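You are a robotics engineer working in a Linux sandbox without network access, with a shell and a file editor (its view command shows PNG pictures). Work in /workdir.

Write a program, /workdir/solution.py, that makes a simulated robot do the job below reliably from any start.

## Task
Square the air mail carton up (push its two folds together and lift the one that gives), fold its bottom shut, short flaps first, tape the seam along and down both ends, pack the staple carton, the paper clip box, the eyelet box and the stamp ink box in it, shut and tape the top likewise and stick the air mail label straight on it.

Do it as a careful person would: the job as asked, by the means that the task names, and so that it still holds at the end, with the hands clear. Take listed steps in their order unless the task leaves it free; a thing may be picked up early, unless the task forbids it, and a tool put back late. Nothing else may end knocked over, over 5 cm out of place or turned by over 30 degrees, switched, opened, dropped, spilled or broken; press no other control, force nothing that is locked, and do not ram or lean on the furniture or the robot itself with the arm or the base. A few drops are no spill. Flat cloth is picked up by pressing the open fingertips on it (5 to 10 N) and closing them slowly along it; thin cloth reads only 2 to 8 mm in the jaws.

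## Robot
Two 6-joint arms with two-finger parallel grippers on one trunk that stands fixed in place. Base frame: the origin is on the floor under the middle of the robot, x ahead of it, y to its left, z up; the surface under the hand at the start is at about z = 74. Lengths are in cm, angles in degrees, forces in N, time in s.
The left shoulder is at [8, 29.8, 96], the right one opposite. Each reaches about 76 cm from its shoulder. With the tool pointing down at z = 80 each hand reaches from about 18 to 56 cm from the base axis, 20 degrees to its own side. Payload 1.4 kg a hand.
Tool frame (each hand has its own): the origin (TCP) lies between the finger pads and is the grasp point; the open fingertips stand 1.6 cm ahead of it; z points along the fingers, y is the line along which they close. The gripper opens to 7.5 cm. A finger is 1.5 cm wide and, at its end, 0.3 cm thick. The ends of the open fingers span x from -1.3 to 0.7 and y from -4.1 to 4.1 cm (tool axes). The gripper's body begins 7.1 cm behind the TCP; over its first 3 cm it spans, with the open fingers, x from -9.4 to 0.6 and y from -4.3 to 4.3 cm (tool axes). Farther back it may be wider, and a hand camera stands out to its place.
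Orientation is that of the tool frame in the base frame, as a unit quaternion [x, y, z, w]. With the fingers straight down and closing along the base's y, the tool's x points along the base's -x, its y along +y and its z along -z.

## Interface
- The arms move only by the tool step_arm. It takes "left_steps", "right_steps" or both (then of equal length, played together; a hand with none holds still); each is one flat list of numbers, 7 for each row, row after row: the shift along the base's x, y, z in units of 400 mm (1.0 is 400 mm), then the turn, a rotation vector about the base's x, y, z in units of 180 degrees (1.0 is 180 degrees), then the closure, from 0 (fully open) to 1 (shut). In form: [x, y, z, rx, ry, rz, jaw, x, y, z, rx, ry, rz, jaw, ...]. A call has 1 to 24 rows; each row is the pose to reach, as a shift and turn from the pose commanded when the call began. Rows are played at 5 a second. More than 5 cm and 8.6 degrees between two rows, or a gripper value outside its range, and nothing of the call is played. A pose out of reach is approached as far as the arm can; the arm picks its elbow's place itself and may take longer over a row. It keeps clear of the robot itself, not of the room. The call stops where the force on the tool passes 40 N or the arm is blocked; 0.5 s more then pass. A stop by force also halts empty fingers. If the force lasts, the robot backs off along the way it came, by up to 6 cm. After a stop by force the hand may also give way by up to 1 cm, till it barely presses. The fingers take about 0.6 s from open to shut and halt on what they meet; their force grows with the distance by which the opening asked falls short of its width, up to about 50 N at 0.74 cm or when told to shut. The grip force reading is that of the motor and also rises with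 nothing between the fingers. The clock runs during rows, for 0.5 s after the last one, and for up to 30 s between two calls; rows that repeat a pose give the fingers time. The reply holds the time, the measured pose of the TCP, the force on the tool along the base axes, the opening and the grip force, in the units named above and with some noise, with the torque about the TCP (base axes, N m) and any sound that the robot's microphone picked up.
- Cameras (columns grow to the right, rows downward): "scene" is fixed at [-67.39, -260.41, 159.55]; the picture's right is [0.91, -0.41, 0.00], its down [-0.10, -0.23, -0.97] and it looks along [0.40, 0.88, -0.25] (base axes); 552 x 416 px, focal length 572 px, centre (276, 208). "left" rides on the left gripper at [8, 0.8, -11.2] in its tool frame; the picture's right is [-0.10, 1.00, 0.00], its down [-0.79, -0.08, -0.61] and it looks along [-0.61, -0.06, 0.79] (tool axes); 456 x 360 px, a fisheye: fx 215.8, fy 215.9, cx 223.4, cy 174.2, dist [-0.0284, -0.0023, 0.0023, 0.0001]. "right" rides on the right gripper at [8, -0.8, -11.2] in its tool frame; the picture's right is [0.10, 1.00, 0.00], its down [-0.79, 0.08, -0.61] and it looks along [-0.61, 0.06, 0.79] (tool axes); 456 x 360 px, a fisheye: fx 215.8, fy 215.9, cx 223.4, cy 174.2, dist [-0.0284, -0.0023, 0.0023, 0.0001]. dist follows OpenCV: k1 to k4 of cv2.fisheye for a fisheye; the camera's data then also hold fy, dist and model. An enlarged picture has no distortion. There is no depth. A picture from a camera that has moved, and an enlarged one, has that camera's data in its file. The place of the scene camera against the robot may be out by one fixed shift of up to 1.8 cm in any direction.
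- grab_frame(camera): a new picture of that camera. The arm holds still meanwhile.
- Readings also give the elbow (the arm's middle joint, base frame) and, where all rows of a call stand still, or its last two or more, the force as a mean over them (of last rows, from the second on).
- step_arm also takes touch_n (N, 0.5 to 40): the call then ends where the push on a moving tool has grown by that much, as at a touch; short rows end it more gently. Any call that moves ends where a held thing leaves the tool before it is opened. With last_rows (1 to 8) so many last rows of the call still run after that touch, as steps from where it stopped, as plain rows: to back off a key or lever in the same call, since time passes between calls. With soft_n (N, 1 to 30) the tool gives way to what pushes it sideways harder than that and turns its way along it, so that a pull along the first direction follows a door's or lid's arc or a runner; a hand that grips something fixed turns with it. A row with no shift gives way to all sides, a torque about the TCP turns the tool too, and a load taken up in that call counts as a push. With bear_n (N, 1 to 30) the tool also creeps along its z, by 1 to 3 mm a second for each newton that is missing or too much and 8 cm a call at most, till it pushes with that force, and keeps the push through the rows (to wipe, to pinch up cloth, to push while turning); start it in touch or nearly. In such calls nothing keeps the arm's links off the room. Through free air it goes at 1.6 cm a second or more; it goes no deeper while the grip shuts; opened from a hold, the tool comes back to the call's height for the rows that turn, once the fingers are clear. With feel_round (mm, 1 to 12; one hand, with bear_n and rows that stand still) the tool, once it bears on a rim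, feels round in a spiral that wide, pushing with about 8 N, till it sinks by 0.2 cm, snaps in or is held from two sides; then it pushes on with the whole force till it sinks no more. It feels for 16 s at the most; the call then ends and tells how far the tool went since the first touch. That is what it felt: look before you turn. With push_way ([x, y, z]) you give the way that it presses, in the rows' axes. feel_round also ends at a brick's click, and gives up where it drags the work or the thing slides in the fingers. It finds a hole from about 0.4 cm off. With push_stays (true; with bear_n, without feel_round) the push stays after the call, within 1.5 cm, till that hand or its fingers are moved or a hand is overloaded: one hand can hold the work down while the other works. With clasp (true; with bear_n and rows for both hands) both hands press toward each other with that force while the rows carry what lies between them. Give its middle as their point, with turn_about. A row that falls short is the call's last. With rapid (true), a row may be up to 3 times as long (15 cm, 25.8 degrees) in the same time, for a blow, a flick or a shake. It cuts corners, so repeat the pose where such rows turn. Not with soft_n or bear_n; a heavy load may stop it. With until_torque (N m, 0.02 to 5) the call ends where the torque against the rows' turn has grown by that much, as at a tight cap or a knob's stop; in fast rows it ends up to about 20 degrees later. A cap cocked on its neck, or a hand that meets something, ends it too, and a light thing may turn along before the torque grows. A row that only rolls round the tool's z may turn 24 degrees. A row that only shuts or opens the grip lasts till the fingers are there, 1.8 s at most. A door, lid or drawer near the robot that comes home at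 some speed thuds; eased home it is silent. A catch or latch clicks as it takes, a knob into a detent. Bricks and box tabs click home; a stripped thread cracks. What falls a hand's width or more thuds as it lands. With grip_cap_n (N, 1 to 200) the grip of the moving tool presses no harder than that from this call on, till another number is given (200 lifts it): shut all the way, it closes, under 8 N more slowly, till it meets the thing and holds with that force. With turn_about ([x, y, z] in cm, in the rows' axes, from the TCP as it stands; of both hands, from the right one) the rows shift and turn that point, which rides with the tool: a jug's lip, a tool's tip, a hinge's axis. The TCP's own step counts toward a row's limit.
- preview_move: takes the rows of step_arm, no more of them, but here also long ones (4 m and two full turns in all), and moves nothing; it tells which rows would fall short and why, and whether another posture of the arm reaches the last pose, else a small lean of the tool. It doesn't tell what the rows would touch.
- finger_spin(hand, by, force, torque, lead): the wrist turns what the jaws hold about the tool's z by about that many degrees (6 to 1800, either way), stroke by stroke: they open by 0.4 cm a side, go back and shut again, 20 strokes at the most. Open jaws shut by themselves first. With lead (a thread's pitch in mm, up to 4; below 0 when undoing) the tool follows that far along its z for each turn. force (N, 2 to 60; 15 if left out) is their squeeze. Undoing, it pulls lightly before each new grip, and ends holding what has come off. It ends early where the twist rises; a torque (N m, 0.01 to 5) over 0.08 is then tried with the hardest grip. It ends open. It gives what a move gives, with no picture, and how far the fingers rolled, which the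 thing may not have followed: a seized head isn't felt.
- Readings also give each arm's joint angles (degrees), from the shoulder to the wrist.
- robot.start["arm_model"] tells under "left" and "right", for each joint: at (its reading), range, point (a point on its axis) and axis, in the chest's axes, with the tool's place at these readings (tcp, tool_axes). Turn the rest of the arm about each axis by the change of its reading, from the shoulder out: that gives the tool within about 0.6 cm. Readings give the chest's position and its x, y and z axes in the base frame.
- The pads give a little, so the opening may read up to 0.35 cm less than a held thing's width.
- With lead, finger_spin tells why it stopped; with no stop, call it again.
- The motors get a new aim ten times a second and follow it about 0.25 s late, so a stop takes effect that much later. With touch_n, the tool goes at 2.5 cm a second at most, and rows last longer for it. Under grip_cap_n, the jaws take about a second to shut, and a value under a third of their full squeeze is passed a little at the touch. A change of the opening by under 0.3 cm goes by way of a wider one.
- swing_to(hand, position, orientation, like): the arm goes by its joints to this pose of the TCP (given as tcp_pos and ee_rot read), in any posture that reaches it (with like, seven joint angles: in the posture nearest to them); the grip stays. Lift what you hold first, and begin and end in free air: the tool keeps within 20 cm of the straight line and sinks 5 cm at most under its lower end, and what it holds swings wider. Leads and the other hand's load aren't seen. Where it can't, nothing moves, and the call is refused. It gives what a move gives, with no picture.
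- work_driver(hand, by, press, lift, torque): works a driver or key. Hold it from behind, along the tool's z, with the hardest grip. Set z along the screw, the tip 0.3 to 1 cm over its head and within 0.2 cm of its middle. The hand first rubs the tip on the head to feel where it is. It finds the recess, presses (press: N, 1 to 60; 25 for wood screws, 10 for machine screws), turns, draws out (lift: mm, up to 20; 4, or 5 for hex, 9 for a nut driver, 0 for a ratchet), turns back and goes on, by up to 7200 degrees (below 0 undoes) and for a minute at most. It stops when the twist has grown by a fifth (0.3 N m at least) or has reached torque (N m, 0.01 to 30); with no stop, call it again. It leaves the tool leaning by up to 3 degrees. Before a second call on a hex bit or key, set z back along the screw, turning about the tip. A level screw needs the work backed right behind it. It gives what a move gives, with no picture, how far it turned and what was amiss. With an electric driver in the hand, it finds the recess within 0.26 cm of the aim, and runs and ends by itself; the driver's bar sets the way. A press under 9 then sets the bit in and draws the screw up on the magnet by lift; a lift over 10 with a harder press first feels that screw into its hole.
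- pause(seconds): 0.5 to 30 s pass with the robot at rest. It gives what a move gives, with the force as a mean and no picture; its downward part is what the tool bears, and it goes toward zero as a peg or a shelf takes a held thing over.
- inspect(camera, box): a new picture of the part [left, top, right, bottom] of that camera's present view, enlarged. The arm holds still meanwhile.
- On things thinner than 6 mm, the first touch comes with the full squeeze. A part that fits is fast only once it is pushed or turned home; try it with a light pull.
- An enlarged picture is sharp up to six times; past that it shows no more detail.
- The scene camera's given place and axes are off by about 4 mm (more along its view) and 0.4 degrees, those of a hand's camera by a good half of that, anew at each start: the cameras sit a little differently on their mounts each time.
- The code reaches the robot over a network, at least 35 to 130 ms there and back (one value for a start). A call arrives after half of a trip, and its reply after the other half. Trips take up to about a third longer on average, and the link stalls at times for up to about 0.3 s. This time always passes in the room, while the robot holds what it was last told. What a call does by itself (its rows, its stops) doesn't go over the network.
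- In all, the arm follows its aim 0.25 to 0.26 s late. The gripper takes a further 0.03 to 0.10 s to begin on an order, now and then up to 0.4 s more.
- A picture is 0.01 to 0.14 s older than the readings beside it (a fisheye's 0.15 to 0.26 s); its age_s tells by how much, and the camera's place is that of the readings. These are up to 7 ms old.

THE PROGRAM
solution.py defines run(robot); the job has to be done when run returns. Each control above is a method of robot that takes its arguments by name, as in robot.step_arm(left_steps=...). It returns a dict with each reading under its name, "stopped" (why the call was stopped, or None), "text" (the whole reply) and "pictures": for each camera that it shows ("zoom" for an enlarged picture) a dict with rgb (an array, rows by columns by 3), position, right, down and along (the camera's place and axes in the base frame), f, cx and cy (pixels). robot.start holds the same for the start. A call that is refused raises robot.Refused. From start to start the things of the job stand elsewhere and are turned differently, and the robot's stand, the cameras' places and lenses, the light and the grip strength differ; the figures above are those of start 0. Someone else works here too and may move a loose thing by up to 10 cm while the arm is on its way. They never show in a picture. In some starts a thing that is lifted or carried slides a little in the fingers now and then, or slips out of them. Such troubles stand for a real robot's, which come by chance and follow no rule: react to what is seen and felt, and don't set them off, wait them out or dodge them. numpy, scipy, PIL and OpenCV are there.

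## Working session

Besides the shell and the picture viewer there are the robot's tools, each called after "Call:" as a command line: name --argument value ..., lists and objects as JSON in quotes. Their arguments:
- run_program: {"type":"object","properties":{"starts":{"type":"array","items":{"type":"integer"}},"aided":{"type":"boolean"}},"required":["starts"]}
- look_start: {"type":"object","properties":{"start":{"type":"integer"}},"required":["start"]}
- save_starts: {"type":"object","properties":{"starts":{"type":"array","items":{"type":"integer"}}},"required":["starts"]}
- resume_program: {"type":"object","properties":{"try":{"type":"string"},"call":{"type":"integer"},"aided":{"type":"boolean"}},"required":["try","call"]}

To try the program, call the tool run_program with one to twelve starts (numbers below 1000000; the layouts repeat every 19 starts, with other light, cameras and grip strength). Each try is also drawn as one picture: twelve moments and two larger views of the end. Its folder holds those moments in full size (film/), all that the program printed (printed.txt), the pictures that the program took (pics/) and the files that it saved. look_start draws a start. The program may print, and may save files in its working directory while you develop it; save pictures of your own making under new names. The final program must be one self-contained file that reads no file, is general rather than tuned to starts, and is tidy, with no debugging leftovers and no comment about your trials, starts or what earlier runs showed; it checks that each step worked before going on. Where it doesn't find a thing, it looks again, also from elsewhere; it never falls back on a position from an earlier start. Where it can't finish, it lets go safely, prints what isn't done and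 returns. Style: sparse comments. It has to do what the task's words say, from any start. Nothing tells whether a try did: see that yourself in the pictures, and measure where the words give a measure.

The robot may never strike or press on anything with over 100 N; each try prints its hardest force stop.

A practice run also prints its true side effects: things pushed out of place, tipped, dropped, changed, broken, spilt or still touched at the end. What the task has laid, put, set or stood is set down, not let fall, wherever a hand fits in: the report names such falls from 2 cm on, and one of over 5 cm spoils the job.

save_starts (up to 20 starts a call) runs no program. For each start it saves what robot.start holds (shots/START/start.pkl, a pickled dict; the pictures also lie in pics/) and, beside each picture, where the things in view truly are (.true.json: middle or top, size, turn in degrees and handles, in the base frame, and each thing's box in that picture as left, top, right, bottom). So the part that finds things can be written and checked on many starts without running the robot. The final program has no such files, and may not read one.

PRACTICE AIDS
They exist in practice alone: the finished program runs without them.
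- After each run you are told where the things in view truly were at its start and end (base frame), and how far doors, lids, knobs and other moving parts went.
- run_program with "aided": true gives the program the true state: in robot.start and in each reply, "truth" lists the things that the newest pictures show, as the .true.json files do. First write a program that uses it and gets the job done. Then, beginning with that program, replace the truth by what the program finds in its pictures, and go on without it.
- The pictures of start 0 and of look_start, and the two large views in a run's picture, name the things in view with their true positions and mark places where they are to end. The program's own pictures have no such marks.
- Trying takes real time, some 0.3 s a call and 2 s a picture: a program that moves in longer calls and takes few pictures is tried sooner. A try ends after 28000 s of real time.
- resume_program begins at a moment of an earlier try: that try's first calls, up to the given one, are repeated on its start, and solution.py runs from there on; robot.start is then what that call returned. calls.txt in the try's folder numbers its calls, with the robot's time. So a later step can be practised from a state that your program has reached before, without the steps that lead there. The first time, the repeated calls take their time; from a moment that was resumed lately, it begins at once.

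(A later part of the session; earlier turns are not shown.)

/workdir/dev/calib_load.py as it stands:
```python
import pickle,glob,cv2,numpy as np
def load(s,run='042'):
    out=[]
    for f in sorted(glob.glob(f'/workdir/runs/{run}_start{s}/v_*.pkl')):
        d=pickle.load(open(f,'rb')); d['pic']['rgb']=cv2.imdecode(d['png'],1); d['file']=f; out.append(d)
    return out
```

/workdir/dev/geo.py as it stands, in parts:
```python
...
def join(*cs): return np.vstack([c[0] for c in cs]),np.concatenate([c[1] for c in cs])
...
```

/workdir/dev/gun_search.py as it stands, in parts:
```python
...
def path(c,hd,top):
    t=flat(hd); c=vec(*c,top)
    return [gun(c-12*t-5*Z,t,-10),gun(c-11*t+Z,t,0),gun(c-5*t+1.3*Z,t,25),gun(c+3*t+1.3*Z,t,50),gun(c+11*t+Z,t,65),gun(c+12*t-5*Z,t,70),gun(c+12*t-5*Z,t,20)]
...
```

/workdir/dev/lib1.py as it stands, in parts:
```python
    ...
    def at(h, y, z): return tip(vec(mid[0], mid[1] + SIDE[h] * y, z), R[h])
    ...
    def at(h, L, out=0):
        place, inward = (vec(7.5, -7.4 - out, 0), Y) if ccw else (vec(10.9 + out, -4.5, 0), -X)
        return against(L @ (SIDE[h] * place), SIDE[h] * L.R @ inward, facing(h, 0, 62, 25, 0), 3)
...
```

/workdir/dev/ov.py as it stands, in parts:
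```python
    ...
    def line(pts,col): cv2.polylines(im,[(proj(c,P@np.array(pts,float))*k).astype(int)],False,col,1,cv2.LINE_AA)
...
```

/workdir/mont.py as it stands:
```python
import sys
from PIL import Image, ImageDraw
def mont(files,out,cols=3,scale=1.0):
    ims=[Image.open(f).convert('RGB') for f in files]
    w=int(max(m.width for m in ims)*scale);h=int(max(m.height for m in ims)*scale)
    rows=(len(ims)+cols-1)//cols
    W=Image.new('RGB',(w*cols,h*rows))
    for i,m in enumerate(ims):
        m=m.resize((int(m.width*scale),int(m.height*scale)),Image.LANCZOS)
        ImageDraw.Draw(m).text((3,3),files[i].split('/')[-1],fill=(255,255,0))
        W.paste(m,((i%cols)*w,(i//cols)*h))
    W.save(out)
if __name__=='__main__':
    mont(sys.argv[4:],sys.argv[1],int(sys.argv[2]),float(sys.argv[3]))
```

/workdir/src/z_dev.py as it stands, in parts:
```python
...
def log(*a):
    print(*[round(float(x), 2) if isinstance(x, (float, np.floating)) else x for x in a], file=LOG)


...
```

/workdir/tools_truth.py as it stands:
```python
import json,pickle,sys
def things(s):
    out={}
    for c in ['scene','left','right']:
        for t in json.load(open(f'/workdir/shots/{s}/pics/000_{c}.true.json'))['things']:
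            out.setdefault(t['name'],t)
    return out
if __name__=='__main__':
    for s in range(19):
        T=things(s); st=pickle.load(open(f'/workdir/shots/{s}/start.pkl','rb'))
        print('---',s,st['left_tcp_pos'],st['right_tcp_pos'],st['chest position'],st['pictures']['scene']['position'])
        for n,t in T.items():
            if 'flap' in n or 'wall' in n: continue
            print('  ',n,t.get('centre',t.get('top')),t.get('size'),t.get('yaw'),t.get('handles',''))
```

View /workdir/pics/m.png

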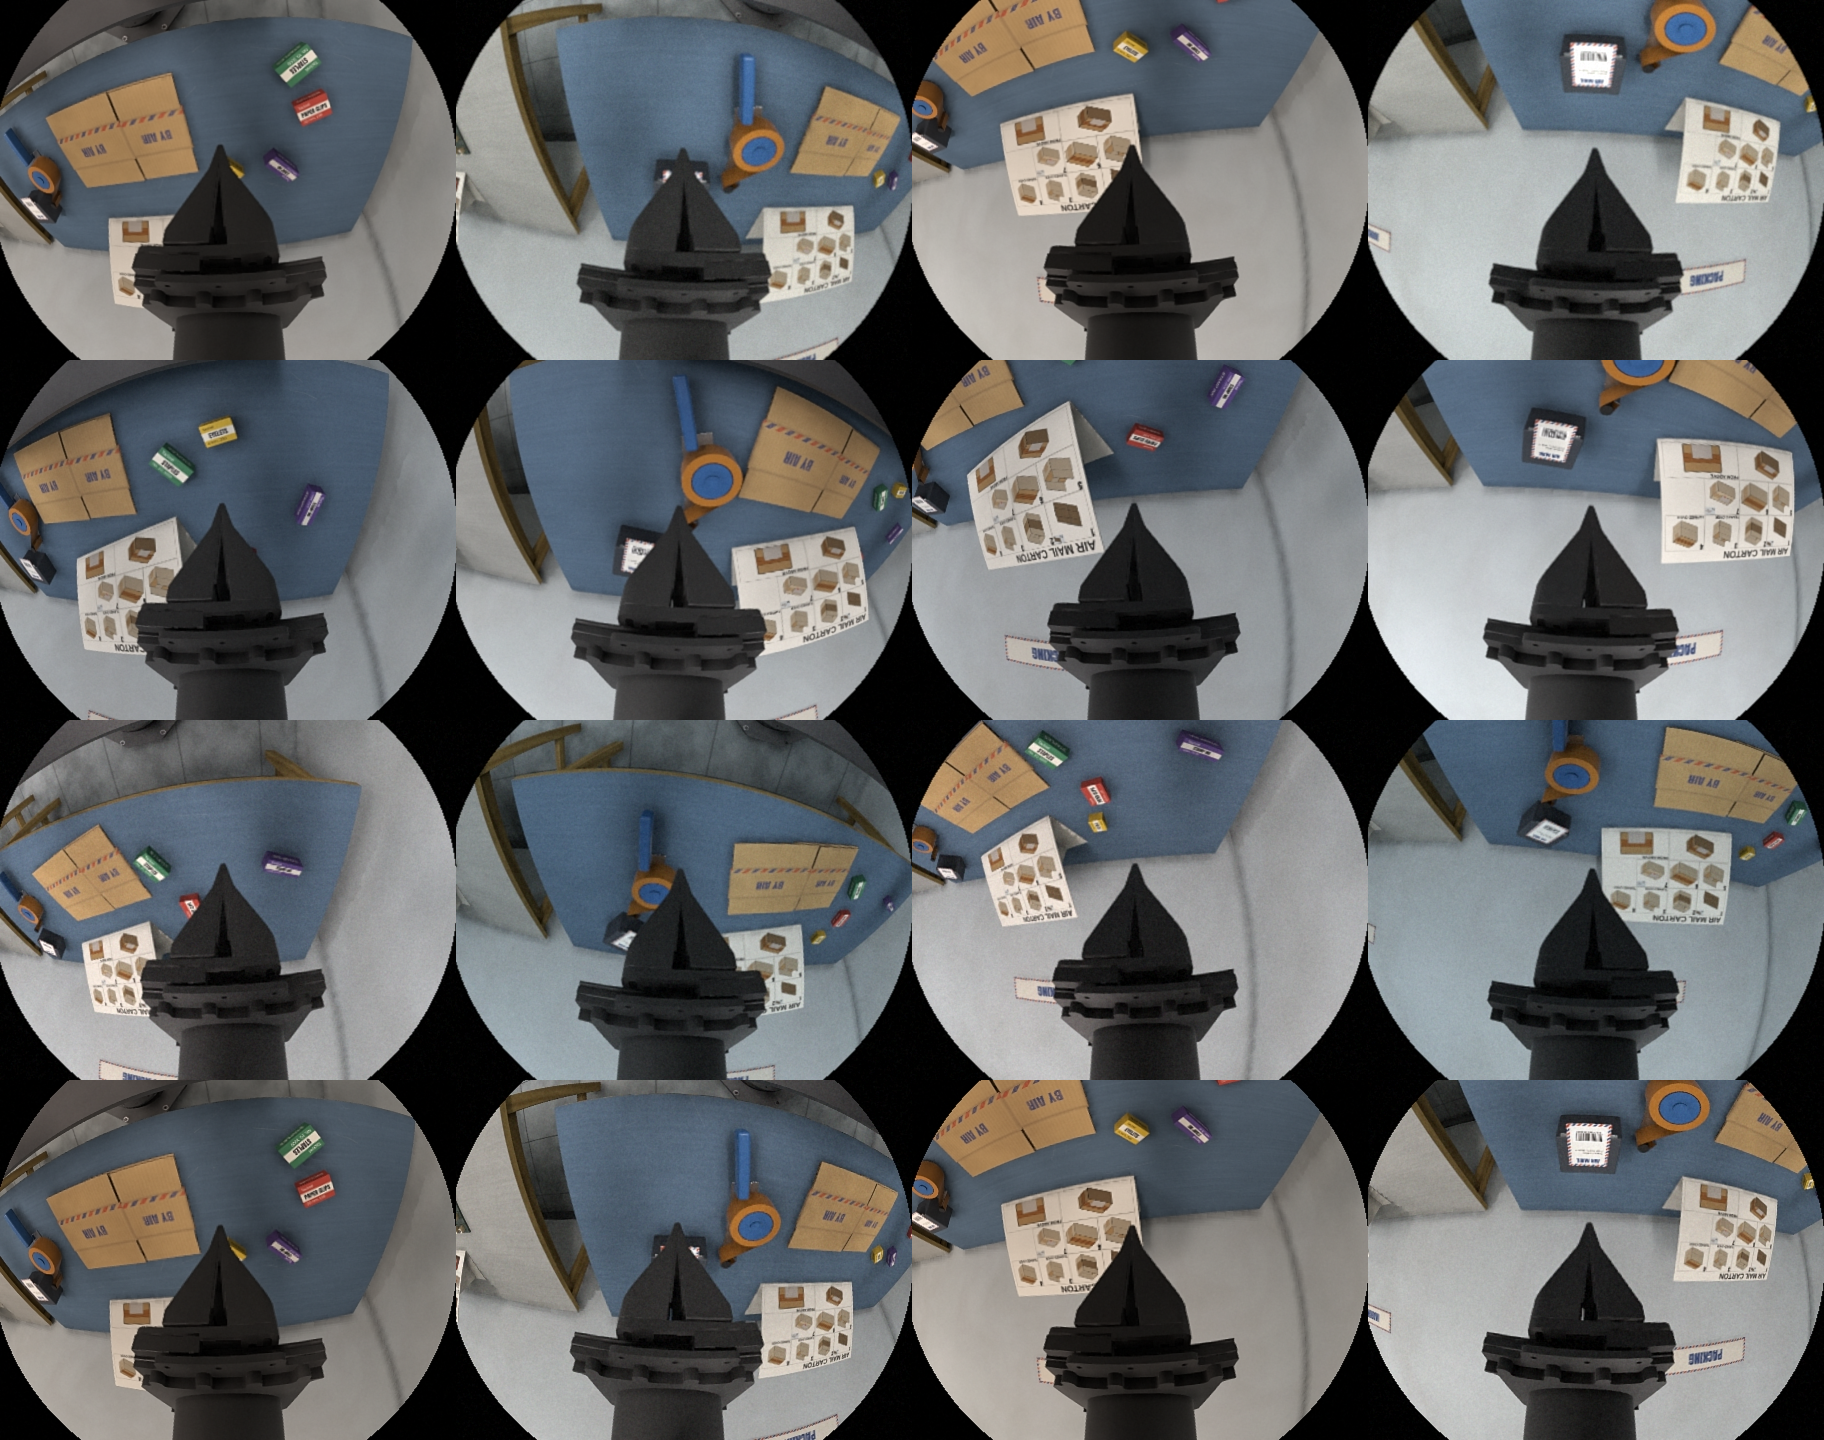

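```bash
cd /workdir && python3 - <<'E'
import pickle,cv2,numpy as np
ims=[]
for s in range(19):
    st=pickle.load(open(f'shots/{s}/start.pkl','rb')); c=st['pictures']['scene']
    print(s,np.round(c['position']),np.round(c['along'],2),round(c['f']),c['rgb'].shape, st['chest position'])
    d=np.array([45,5,80])-c['position']; z=d@c['along']; u=c['cx']+c['f']*(d@c['right'])/z; v=c['cy']+c['f']*(d@c['down'])/z
    im=cv2.getRectSubPix(c['rgb'][:,:,::-1].copy(),(240,130),(float(u),float(v)))
    ims.append(cv2.resize(im,None,fx=2,fy=2,interpolation=cv2.INTER_CUBIC))
ims.append(ims[0]*0)
cv2.imwrite('pics/m.png',np.vstack([np.hstack(ims[i:i+4]) for i in range(0,20,4)]))
E
ls runs/040_start42 runs/035_start42 runs/032_start42 | head -120
```

```text
0 [ -67. -260.  160.] [ 0.4   0.88 -0.25] 572 (416, 552, 3) [-0.0, -0.01, 96.0]
1 [  8.  -7. 181.] [ 0.26  0.08 -0.96] 512 (416, 552, 3) [0.0, 0.01, 96.01]
2 [  1. -85. 106.] [ 0.5   0.85 -0.19] 572 (416, 552, 3) [0.01, -0.01, 95.99]
3 [ -5. -86. 113.] [ 0.52  0.82 -0.26] 452 (416, 552, 3) [0.01, 0.02, 96.01]
4 [ 16. -81. 111.] [ 0.32  0.91 -0.27] 572 (416, 552, 3) [0.01, -0.0, 95.99]
5 [ 14. -76. 112.] [ 0.27  0.92 -0.28] 502 (416, 552, 3) [-0.02, 0.0, 95.99]
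6 [  13. -123.  122.] [ 0.2   0.94 -0.27] 572 (416, 552, 3) [-0.02, -0.01, 95.98]
7 [  -9. -118.  133.] [ 0.36  0.87 -0.33] 572 (416, 552, 3) [-0.01, 0.0, 96.0]
8 [ -5. -78. 107.] [ 0.59  0.78 -0.2 ] 474 (416, 552, 3) [0.01, 0.01, 96.01]
9 [ 20. -91. 115.] [ 0.4   0.87 -0.29] 496 (416, 552, 3) [-0.0, 0.01, 96.0]
10 [  1. -76. 106.] [ 0.59  0.78 -0.19] 554 (416, 552, 3) [-0.01, 0.0, 96.0]
11 [ -6.  20. 215.] [ 0.29 -0.13 -0.95] 572 (416, 552, 3) [0.01, -0.01, 96.0]
12 [ -2. -78. 114.] [ 0.48  0.81 -0.32] 533 (416, 552, 3) [-0.01, 0.01, 95.99]
13 [ -0. -87. 108.] [ 0.47  0.85 -0.24] 517 (416, 552, 3) [-0.0, 0.0, 95.99]
14 [  11. -116.  117.] [ 0.31  0.92 -0.22] 572 (416, 552, 3) [-0.0, -0.02, 96.0]
15 [  -8. -130.  118.] [ 0.33  0.92 -0.23] 572 (416, 552, 3) [-0.01, -0.0, 96.0]
16 [  5. -72. 128.] [ 0.49  0.73 -0.47] 572 (416, 552, 3) [-0.01, 0.02, 96.0]
17 [-10. -78. 125.] [ 0.59  0.7  -0.4 ] 523 (416, 552, 3) [-0.02, 0.0, 95.99]
18 [ -11. -126.  138.] [ 0.36  0.85 -0.39] 572 (416, 552, 3) [0.01, 0.0, 96.02]
runs/032_start42:
calls.txt
cp_q2.pkl
cp_q3.pkl
film
film.png
log.txt
pics
printed.txt
s_148_herded.png
s_153_herded.png
s_157_q2clasped.png
s_159_q2turned.png
s_163_q2set.png
s_166_q3clasped.png
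s_168_q3turned.png
s_172_q3set.png
s_173_poster.png
solution.py

runs/035_start42:
calls.txt
cp_long.pkl
cp_packed.pkl
cp_short.pkl
film
film.png
log.txt
pics
printed.txt
s_182_above.png
s_184_in.png
s_187_after.png
s_203_above.png
s_205_in.png
s_208_after.png
s_218_above.png
s_220_in.png
s_223_after.png
s_239_above.png
s_241_in.png
s_244_after.png
s_255_long.png
s_258_long.png
s_261_long.png
s_264_long_free.png
solution.py

runs/040_start42:
calls.txt
cp_down.pkl
cp_gunback.pkl
cp_hang.pkl
cp_herded.pkl
cp_taped.pkl
film
film.png
log.txt
pics
printed.txt
s_270_herded.png
s_276_held.png
s_285_over.png
s_288_wall.png
s_291_top.png
s_296_end.png
s_299_down.png
s_320_herded.png
s_333_back.png
s_341_hang.png
s_342_hang.png
solution.py
```

View /workdir/pics/m.png

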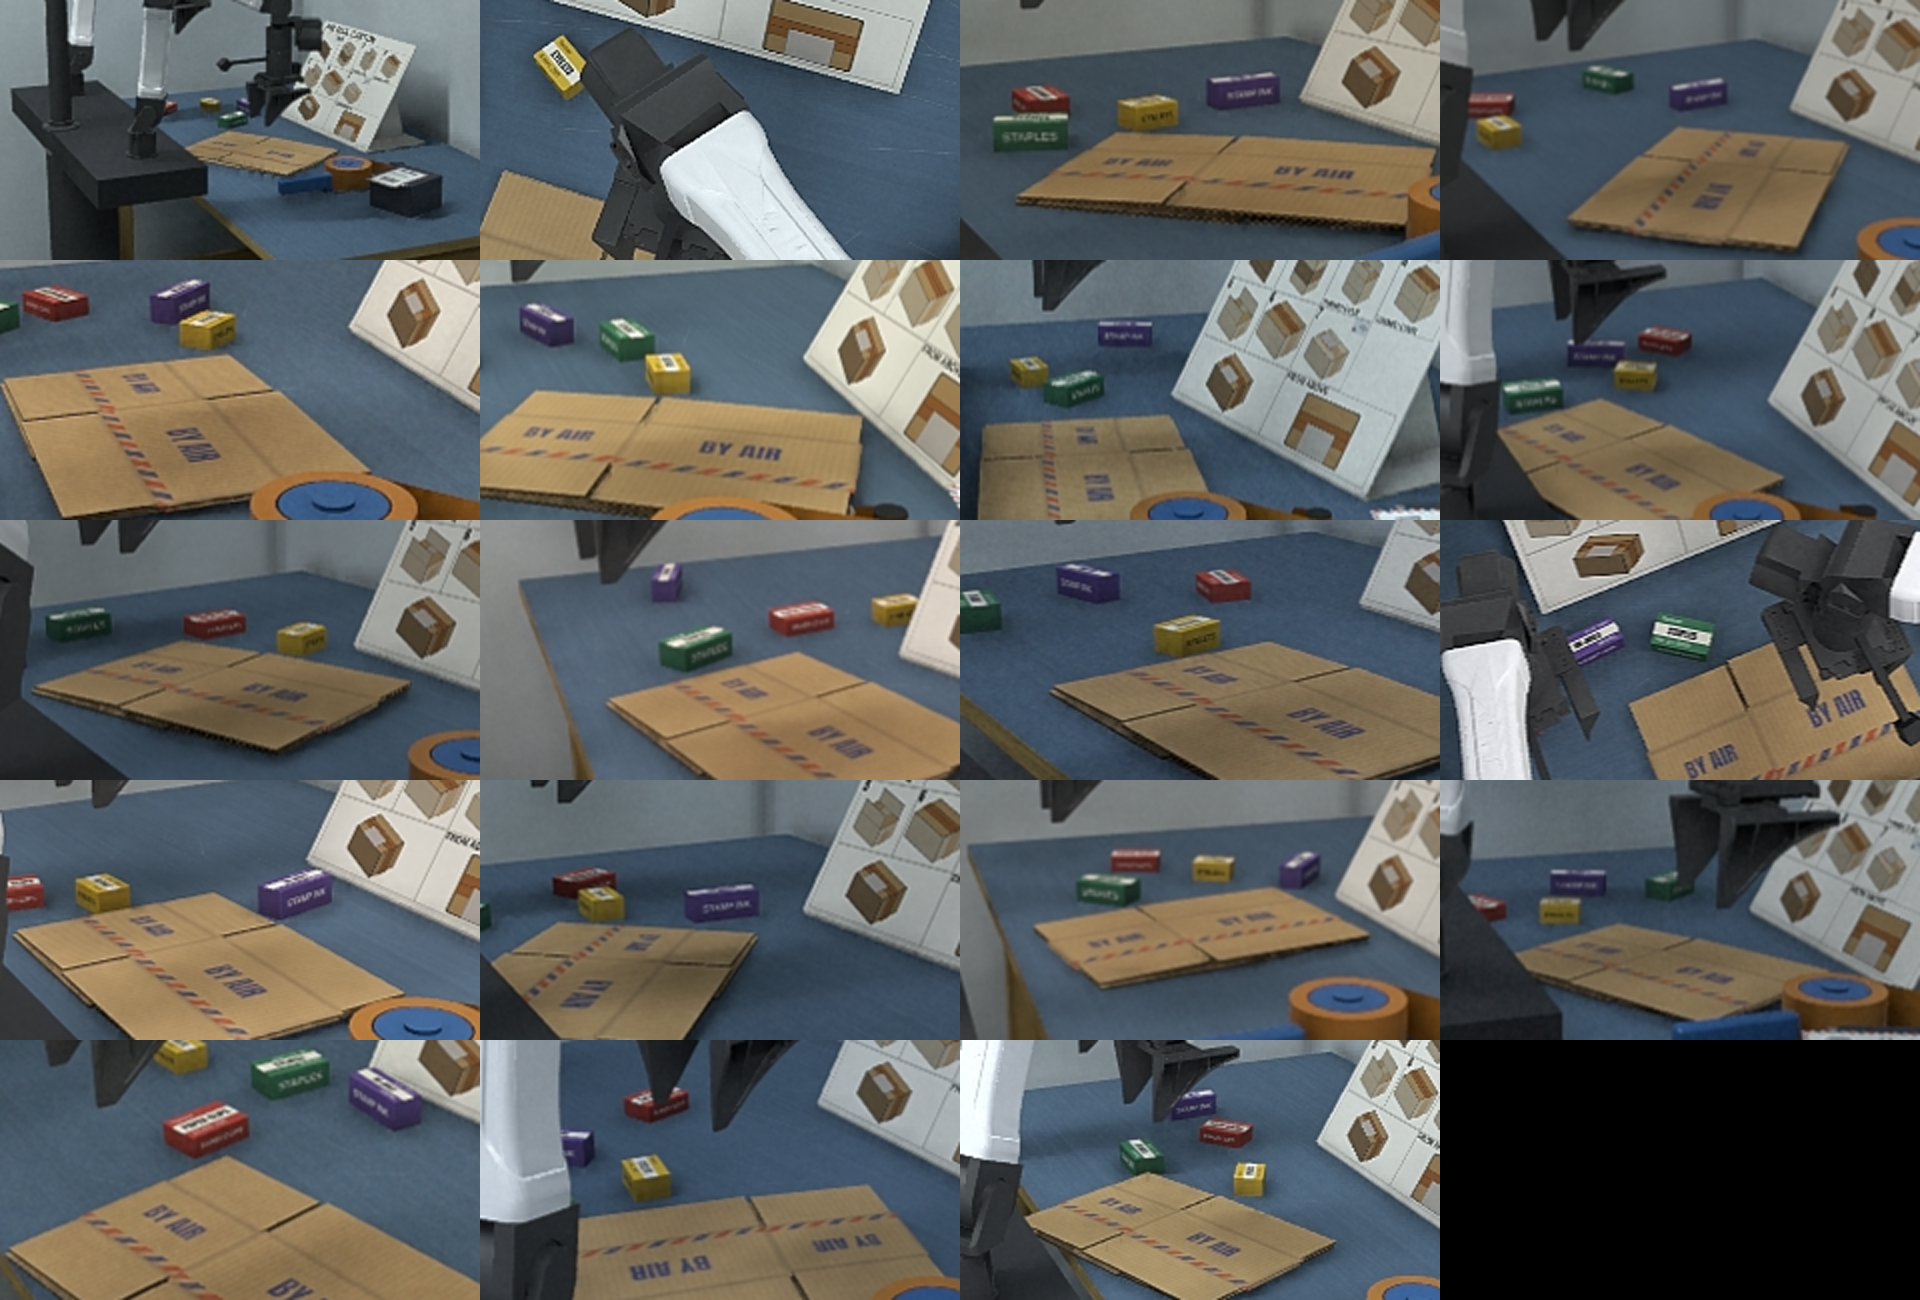

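```bash
cd /workdir && python3 mont.py pics/m.png 4 0.85 runs/032_start42/s_153* runs/032_start42/s_163* runs/032_start42/s_172* runs/035_start42/s_182* runs/035_start42/s_244* runs/035_start42/s_264* runs/040_start42/s_276* runs/040_start42/s_285* runs/040_start42/s_299* runs/040_start42/s_320* runs/040_start42/s_341* runs/040_start42/s_333*; ls runs/041*
```

```text
calls.txt
cp_pressed.pkl
film
film.png
log.txt
pics
printed.txt
s_345_l.png
s_347_l.png
s_349_l.png
s_352_l.png
s_353_r.png
s_355_r.png
s_357_r.png
s_359_s.png
s_362_s.png
s_363_l.png
s_365_end.png
solution.py
```

View /workdir/pics/m.png

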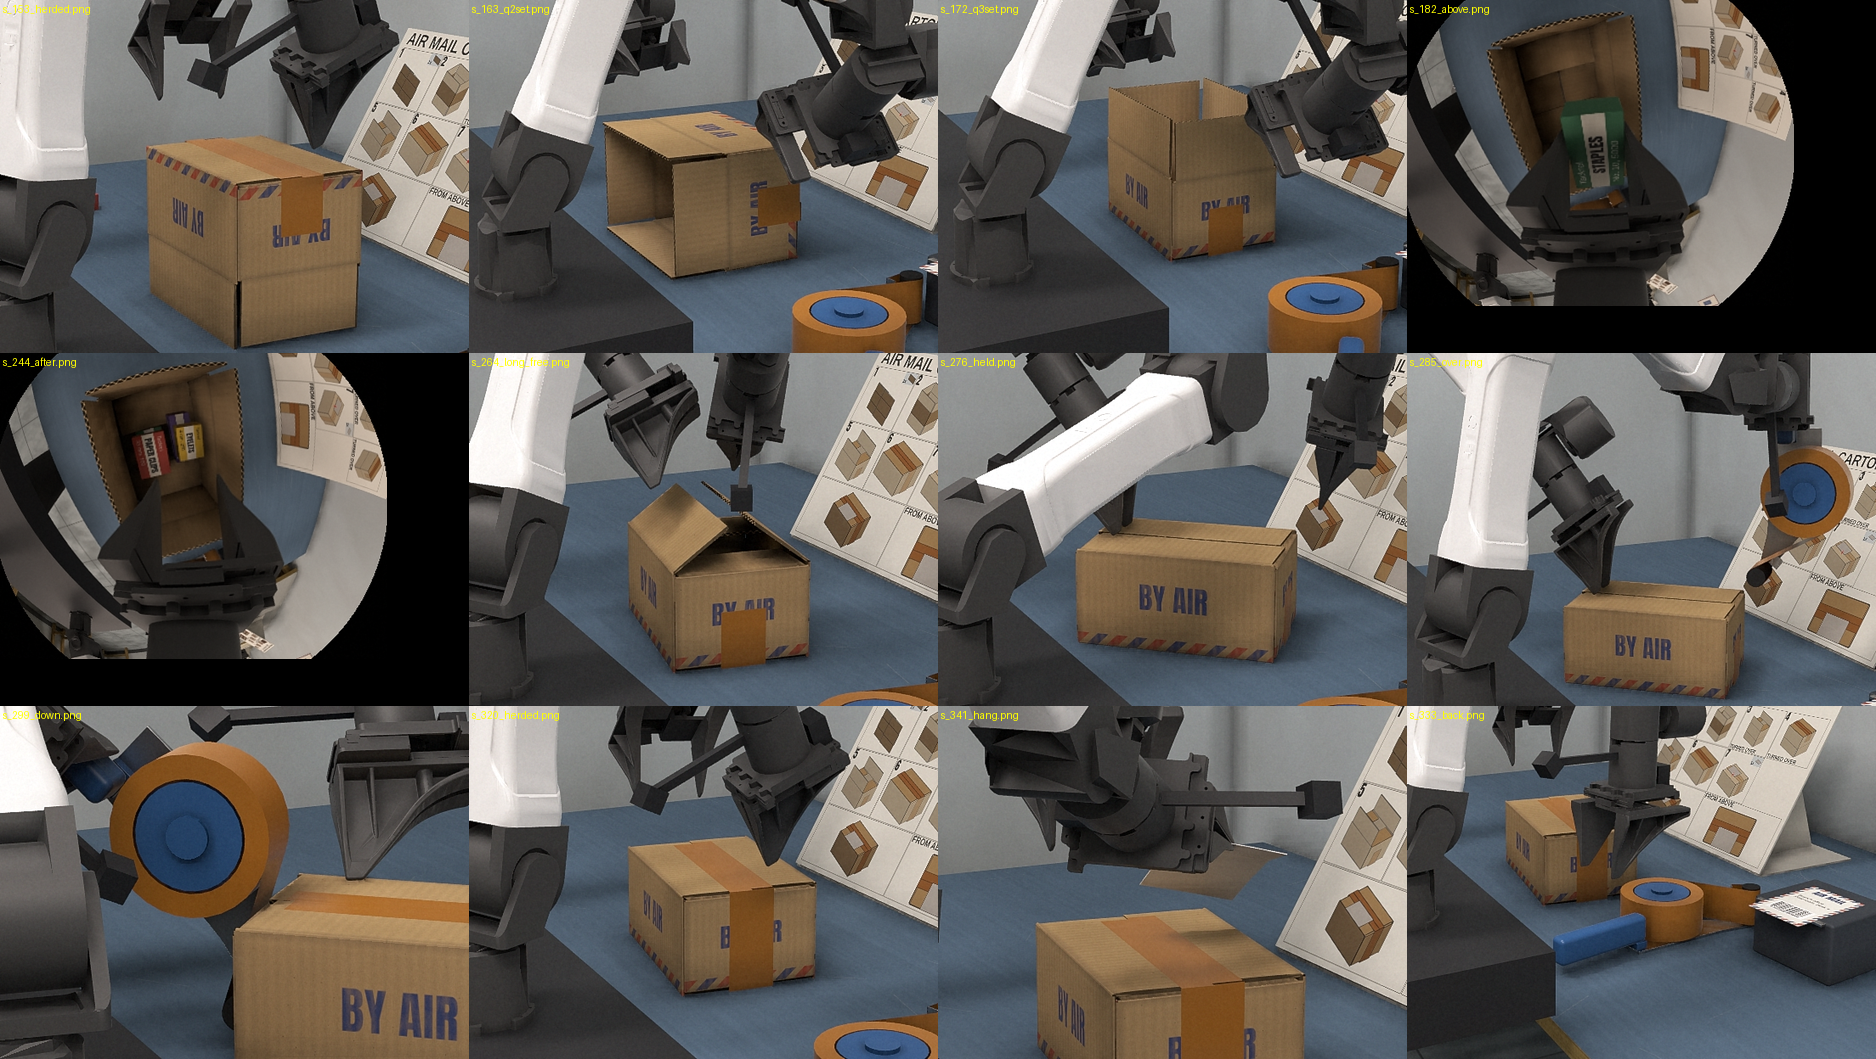

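```bash
cd /workdir && cat > dev/colours.py <<'E'
import sys,pickle,json,cv2,numpy as np
sys.path.insert(0,'/workdir'); sys.path.insert(0,'/workdir/dev')
from tools_truth import things
def proj(c,P):
    d=(np.asarray(P,float)-c['position'])@np.array([c['right'],c['down'],c['along']]).T
    if c.get('model')=='fisheye':
        r=np.hypot(d[:,0],d[:,1]); th=np.arctan2(r,d[:,2]); k=c['dist']; t=th*(1+k[0]*th**2+k[1]*th**4+k[2]*th**6+k[3]*th**8)
        return np.c_[c['cx']+c['f']*t*d[:,0]/r,c['cy']+c['fy']*t*d[:,1]/r]
    return np.c_[c['cx']+c['f']*d[:,0]/d[:,2],c['cy']+c['f']*d[:,1]/d[:,2]]
if __name__=='__main__':
    cells=[]
    for s in range(19):
        st=pickle.load(open(f'/workdir/shots/{s}/start.pkl','rb'))
        for cam in ('scene','left'):
            rgb=cv2.GaussianBlur(st['pictures'][cam]['rgb'],(0,0),.8).astype(np.float32)
            l=np.log(rgb+6); c1=l[...,0]-l[...,2]; c2=l[...,1]-(l[...,0]+l[...,2])/2
            ok=rgb.max(2)>25
            u=np.clip(((c1[ok]+1.4)/3.6*300).astype(int),0,299); v=np.clip(((.8-c2[ok])/1.8*150).astype(int),0,149)
            n=np.zeros((150,300)); np.add.at(n,(v,u),1); col=np.zeros((150,300,3)); np.add.at(col,(v,u),rgb[ok])
            col/=np.maximum(n,1)[...,None]; col*=255/np.maximum(col.max(2,keepdims=True),1)*np.clip(np.log(n+1)/3.5,0,1)[...,None]
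            im=col[:,:,::-1].astype(np.uint8).copy()
            for x in (-1,0,1,2): cv2.line(im,(int((x+1.4)/3.6*300),0),(int((x+1.4)/3.6*300),149),(70,70,70))
            for y in (-.5,0,.5): cv2.line(im,(0,int((.8-y)/1.8*150)),(299,int((.8-y)/1.8*150)),(70,70,70))
            cv2.putText(im,f'{s}{cam[0]}',(2,12),0,.45,(255,255,255)); cells.append(im)
    cells+= [cells[0]*0]*4
    cv2.imwrite('/workdir/pics/m.png',np.vstack([np.hstack(cells[i:i+6]) for i in range(0,42,6)]))
E
python3 dev/colours.py && echo done
```

```text
done
```

View /workdir/pics/m.png

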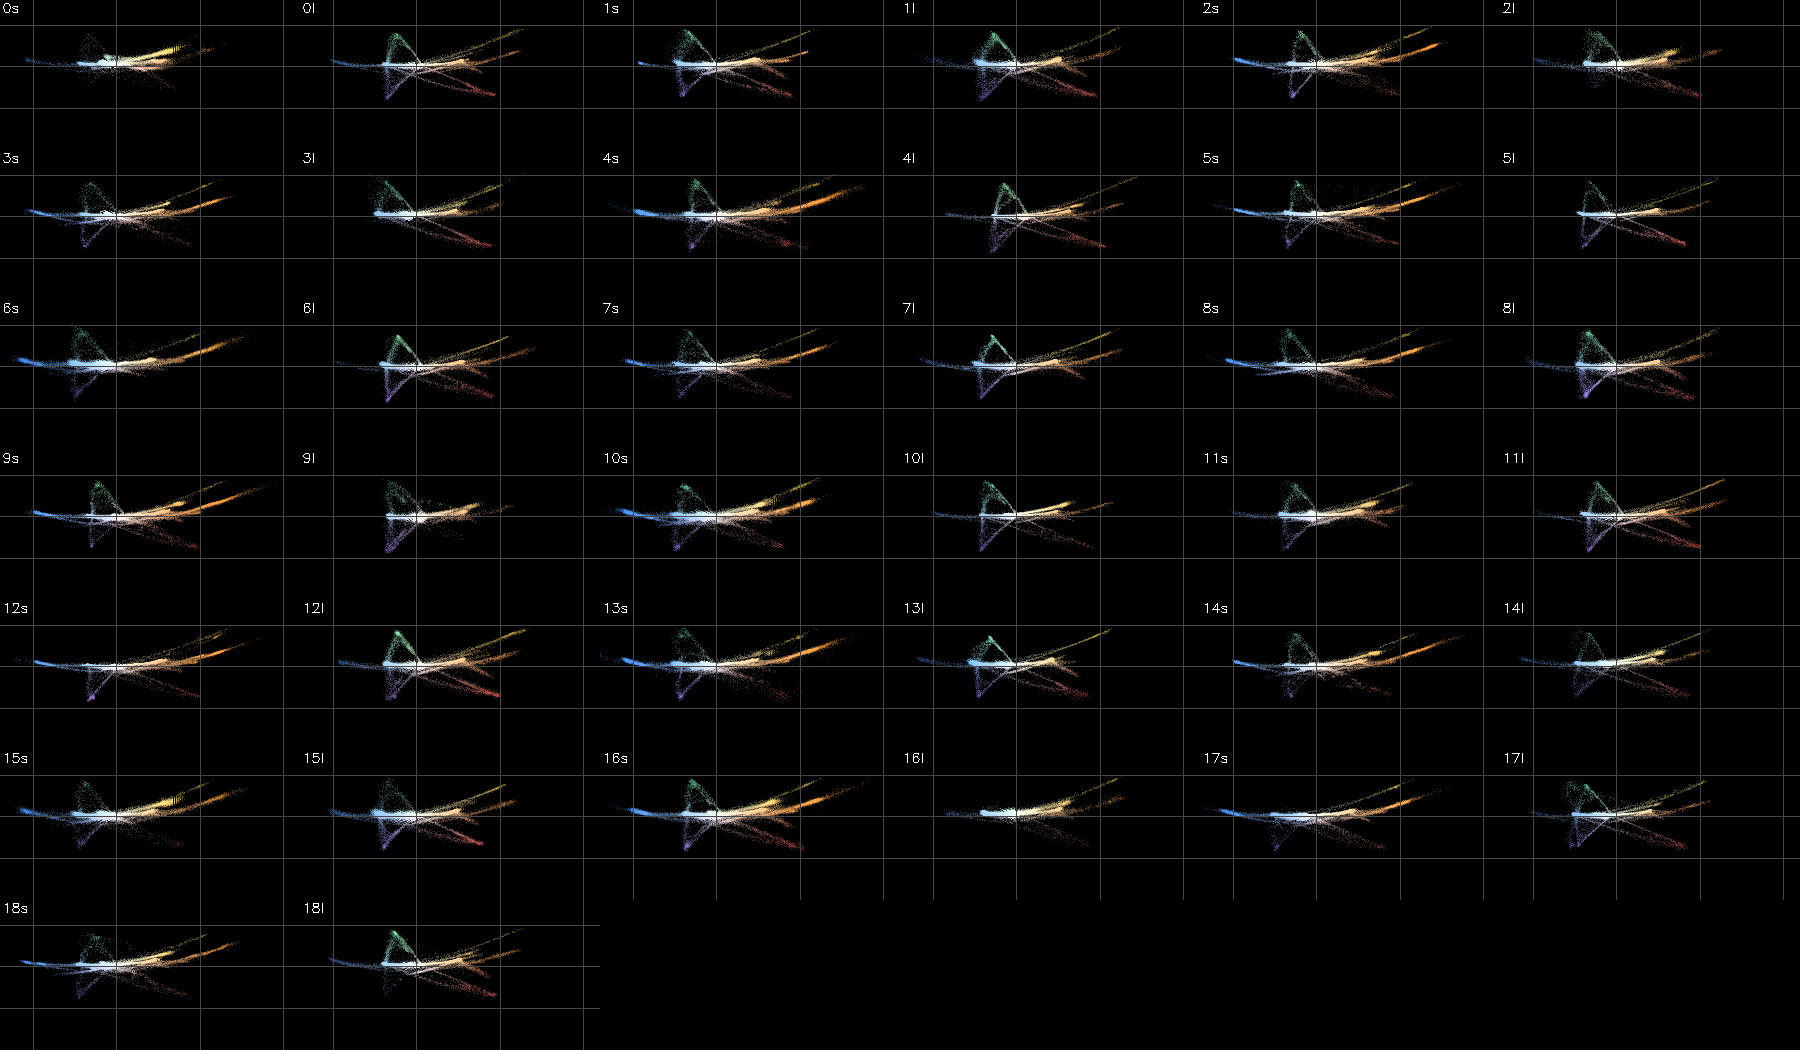

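```bash
cd /workdir && cat > dev/colours2.py <<'E'
from colours import *
def rz(a): a=np.radians(a); return np.array([[np.cos(a),-np.sin(a),0],[np.sin(a),np.cos(a),0],[0,0,1]])
res={}
def add(n,l,m):
    if m.sum()>5: res.setdefault(n,[]).append(np.median(l[m],axis=0))
for s in range(19):
    st=pickle.load(open(f'/workdir/shots/{s}/start.pkl','rb'))
    for cam in ('scene','left','right'):
        rgb=cv2.GaussianBlur(st['pictures'][cam]['rgb'],(0,0),.8).astype(np.float32)
        l=np.log(rgb+6); c1=l[...,0]-l[...,2]; c2=l[...,1]-(l[...,0]+l[...,2])/2; L=l.mean(2); F=np.dstack([c1,c2,L])
        ok=rgb.max(2)>25; k=cam[0] if cam=='scene' else 'h'
        if cam!='scene':
            m=np.zeros(ok.shape,bool); m[320:350,200:250]=1; add('gripper',F,m)
        add('table'+k,F,ok&(c1<-.3)&(c1>-1.1)&(abs(c2)<.12))
        add('grey'+k,F,ok&(abs(c1)<.25)&(abs(c2)<.12)&(L>4.3))
        if cam!='right':
            add('card'+k,F,ok&(c1>.35)&(c1<1.1)&(abs(c2)<.12)&(L>4.2))
            add('green'+k,F,ok&(c1<0)&(c2>.3)); add('purple'+k,F,ok&(c1<0)&(c2<-.25)); add('red'+k,F,ok&(c1>.7)&(c2<-.25)); add('yellow'+k,F,ok&(c1>.9)&(c2>.3)&(L>4.1))
        add('orange'+k,F,ok&(c1>1.1)&(c2>-.1)&(c2<.25));add('blue'+k,F,ok&(c1<-1.0)&(abs(c2)<.2))
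for n,v in sorted(res.items()):
    v=np.array(v); print('%-9s n=%2d'%(n,len(v)),*['  %.2f [%.2f %.2f]'%(np.median(v[:,i]),v[:,i].min(),v[:,i].max()) for i in range(3)])
E
cd dev && python3 colours2.py
```

```text
blueh     n=26   -1.04 [-1.10 -1.01]   0.07 [0.05 0.10]   3.72 [3.17 4.37]
blues     n=18   -1.06 [-1.15 -1.01]   0.07 [0.05 0.10]   4.01 [3.75 4.18]
cardh     n=19   0.50 [0.40 0.61]   0.07 [0.06 0.09]   4.78 [4.52 4.95]
cards     n=19   0.48 [0.40 0.57]   0.07 [0.06 0.09]   4.71 [4.42 4.89]
greenh    n=18   -0.27 [-0.38 -0.13]   0.36 [0.33 0.38]   4.34 [3.84 4.60]
greens    n=17   -0.30 [-0.42 -0.18]   0.37 [0.34 0.38]   3.95 [3.54 4.41]
greyh     n=38   -0.08 [-0.18 0.05]   0.02 [0.00 0.04]   4.95 [4.71 5.14]
greys     n=19   -0.07 [-0.17 0.01]   0.02 [0.01 0.03]   5.00 [4.92 5.20]
gripper   n=38   -0.04 [-0.14 0.11]   0.01 [-0.01 0.04]   3.88 [3.51 4.23]
orangeh   n=30   1.15 [1.12 1.23]   0.17 [0.12 0.20]   4.05 [3.62 4.30]
oranges   n=17   1.18 [1.13 1.33]   0.20 [0.17 0.22]   4.05 [3.76 4.34]
purpleh   n=16   -0.37 [-0.46 -0.26]   -0.32 [-0.34 -0.29]   4.17 [3.93 4.57]
purples   n=17   -0.37 [-0.48 -0.28]   -0.33 [-0.36 -0.30]   4.07 [3.83 4.48]
redh      n=17   0.82 [0.75 0.94]   -0.33 [-0.36 -0.31]   4.22 [3.78 4.62]
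reds      n=16   0.80 [0.74 0.90]   -0.33 [-0.36 -0.30]   3.93 [3.43 4.28]
tableh    n=38   -0.40 [-0.55 -0.31]   0.02 [-0.00 0.04]   4.48 [3.98 4.67]
tables    n=19   -0.42 [-0.50 -0.32]   0.02 [0.01 0.04]   4.51 [4.37 4.71]
yellowh   n=16   1.04 [0.95 1.19]   0.37 [0.32 0.41]   4.48 [4.28 4.85]
yellows   n=18   1.04 [0.92 1.17]   0.36 [0.34 0.39]   4.29 [4.15 4.78]
```

```bash
cd /workdir/dev && cat > colours3.py <<'E'
from calib_load import *
import pickle
def st(rgb):
    rgb=cv2.GaussianBlur(rgb,(0,0),.8).astype(np.float32)
    l=np.log(rgb+6); c1=l[...,0]-l[...,2]; c2=l[...,1]-(l[...,0]+l[...,2])/2; L=l.mean(2); ok=rgb.max(2)>25
    out=[]
    for m in (ok&(c1<-.3)&(c1>-1.1)&(abs(c2)<.12), ok&(abs(c1)<.25)&(abs(c2)<.12)&(L>4.3), ok&(c1>.35)&(c1<1.1)&(abs(c2)<.12)&(L>4.2)):
        out.append('%s %.2f'%(np.median(rgb[m],axis=0).round(),np.median(c1[m])) if m.any() else '-')
    return ' | '.join(out)
for s in (4,6,9,42):
    D=load(s); S=pickle.load(open(f'/workdir/shots/{s%19}/start.pkl','rb'))
    for d in D[:3]:
        print(s,d['camera'].ljust(5),'run ',st(d['pic']['rgb']))
        if s<19: print(s,d['camera'].ljust(5),'shot',st(S['pictures'][d['camera']]['rgb']))
E
python3 colours3.py
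```

```text
4 scene run  [ 79.  97. 113.] -0.33 | [160. 163. 161.] -0.01 | [166. 135.  93.] 0.55
4 scene shot [ 75.  91. 107.] -0.33 | [156. 158. 156.] -0.01 | [154. 123.  85.] 0.55
4 left  run  [47. 69. 99.] -0.61 | [136. 133. 129.] 0.05 | [162. 127.  86.] 0.61
4 left  shot [35. 47. 67.] -0.55 | [139. 136. 131.] 0.05 | [156. 121.  84.] 0.61
4 right run  [ 83. 103. 122.] -0.35 | [164. 166. 161.] -0.02 | [165. 136.  95.] 0.53
4 right shot [ 74.  92. 108.] -0.35 | [139. 144. 143.] -0.03 | [160. 131.  91.] 0.54
6 scene run  [ 64.  87. 110.] -0.50 | [134. 150. 159.] -0.16 | [125. 110.  81.] 0.40
6 scene shot [ 69.  94. 119.] -0.50 | [134. 150. 158.] -0.17 | [121. 104.  77.] 0.40
6 left  run  [66. 81. 97.] -0.37 | [139. 142. 145.] -0.04 | [145. 116.  83.] 0.53
6 left  shot [64. 79. 95.] -0.36 | [140. 143. 145.] -0.04 | [143. 114.  81.] 0.53
6 right run  [ 73.  90. 109.] -0.36 | [168. 171. 172.] -0.03 | [140. 112.  80.] 0.53
6 right shot [60. 74. 89.] -0.36 | [160. 163. 164.] -0.03 | [137. 109.  77.] 0.54
9 scene run  [ 80.  96. 114.] -0.32 | [153. 154. 153.] 0.00 | [168. 134.  95.] 0.56
9 scene shot [ 80.  96. 113.] -0.32 | [152. 152. 151.] 0.00 | [156. 122.  85.] 0.56
9 left  run  [ 85. 101. 119.] -0.32 | [156. 156. 156.] -0.01 | [179. 142. 100.] 0.56
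9 left  shot [ 81.  96. 114.] -0.32 | [151. 152. 152.] -0.01 | [167. 133.  94.] 0.55
9 right run  [ 70.  91. 112.] -0.44 | [129. 137. 140.] -0.11 | [146. 125.  90.] 0.46
9 right shot [ 65.  85. 104.] -0.43 | [106. 114. 118.] -0.11 | [130. 110.  79.] 0.47
42 scene run  [ 82.  99. 116.] -0.32 | [160. 160. 158.] 0.01 | [158. 125.  88.] 0.56
42 left  run  [41. 60. 86.] -0.62 | [ 95.  95. 100.] 0.06 | [157. 120.  80.] 0.65
42 right run  [ 78.  94. 112.] -0.32 | [161. 159. 154.] 0.01 | [154. 123.  85.] 0.56
```

```bash
cd /workdir
cd dev && cat > colours4.py <<'E'
from calib_load import *
def shades(rgb):
    l=np.log(cv2.GaussianBlur(rgb.astype(np.float32),(0,0),.8)+6)
    return l[...,0]-l[...,2], l[...,1]-(l[...,0]+l[...,2])/2, l.mean(2)
def classes(rgb):
    w,g,L=shades(rgb); m=(abs(w)<.22)&(abs(g)<.1)&(L>4.6)
    w=w-np.median(w[m]); g=g-np.median(g[m])
    table=(w<-.18)&(w>-.6)&(abs(g)<.1); T=np.median(L[table])
    C=[((120,90,60),table),((100,160,200),(w>.22)&(g<.06+.2*w)),((0,120,255),(w>.85)&(g>-.08)&(g<.2*w)),((0,255,255),(w>.55)&(g>.26*w)),((0,200,0),(g>.17)&(w<.15)),((200,0,160),(g<-.17)&(w<.05)),((0,0,255),(g<-.17)&(w>.35)),((255,100,0),w<-.65),((255,255,255),(L>T+.45)&(abs(w)<.2)),((0,0,0),(L<T-.55)&(abs(w+.1)<.3)&(abs(g)<.12))]
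    im=np.full(rgb.shape,128,np.uint8)
    for c,m in C: im[m]=c
    return im
rows=[]
for s in (4,6,9):
    D=load(s); ims=[d['pic']['rgb'] for d in D if d['tag'] in('home','out') and d['camera']!='scene'][:4]
    rows.append(np.hstack([classes(ims[0]),classes(ims[1]),classes(ims[3]),cv2.resize(classes(D[3]['pic']['rgb']),(478,360))]))
cv2.imwrite('/workdir/pics/m.png',np.vstack(rows))
E
python3 colours4.py && echo ok
```

```text
ok
```

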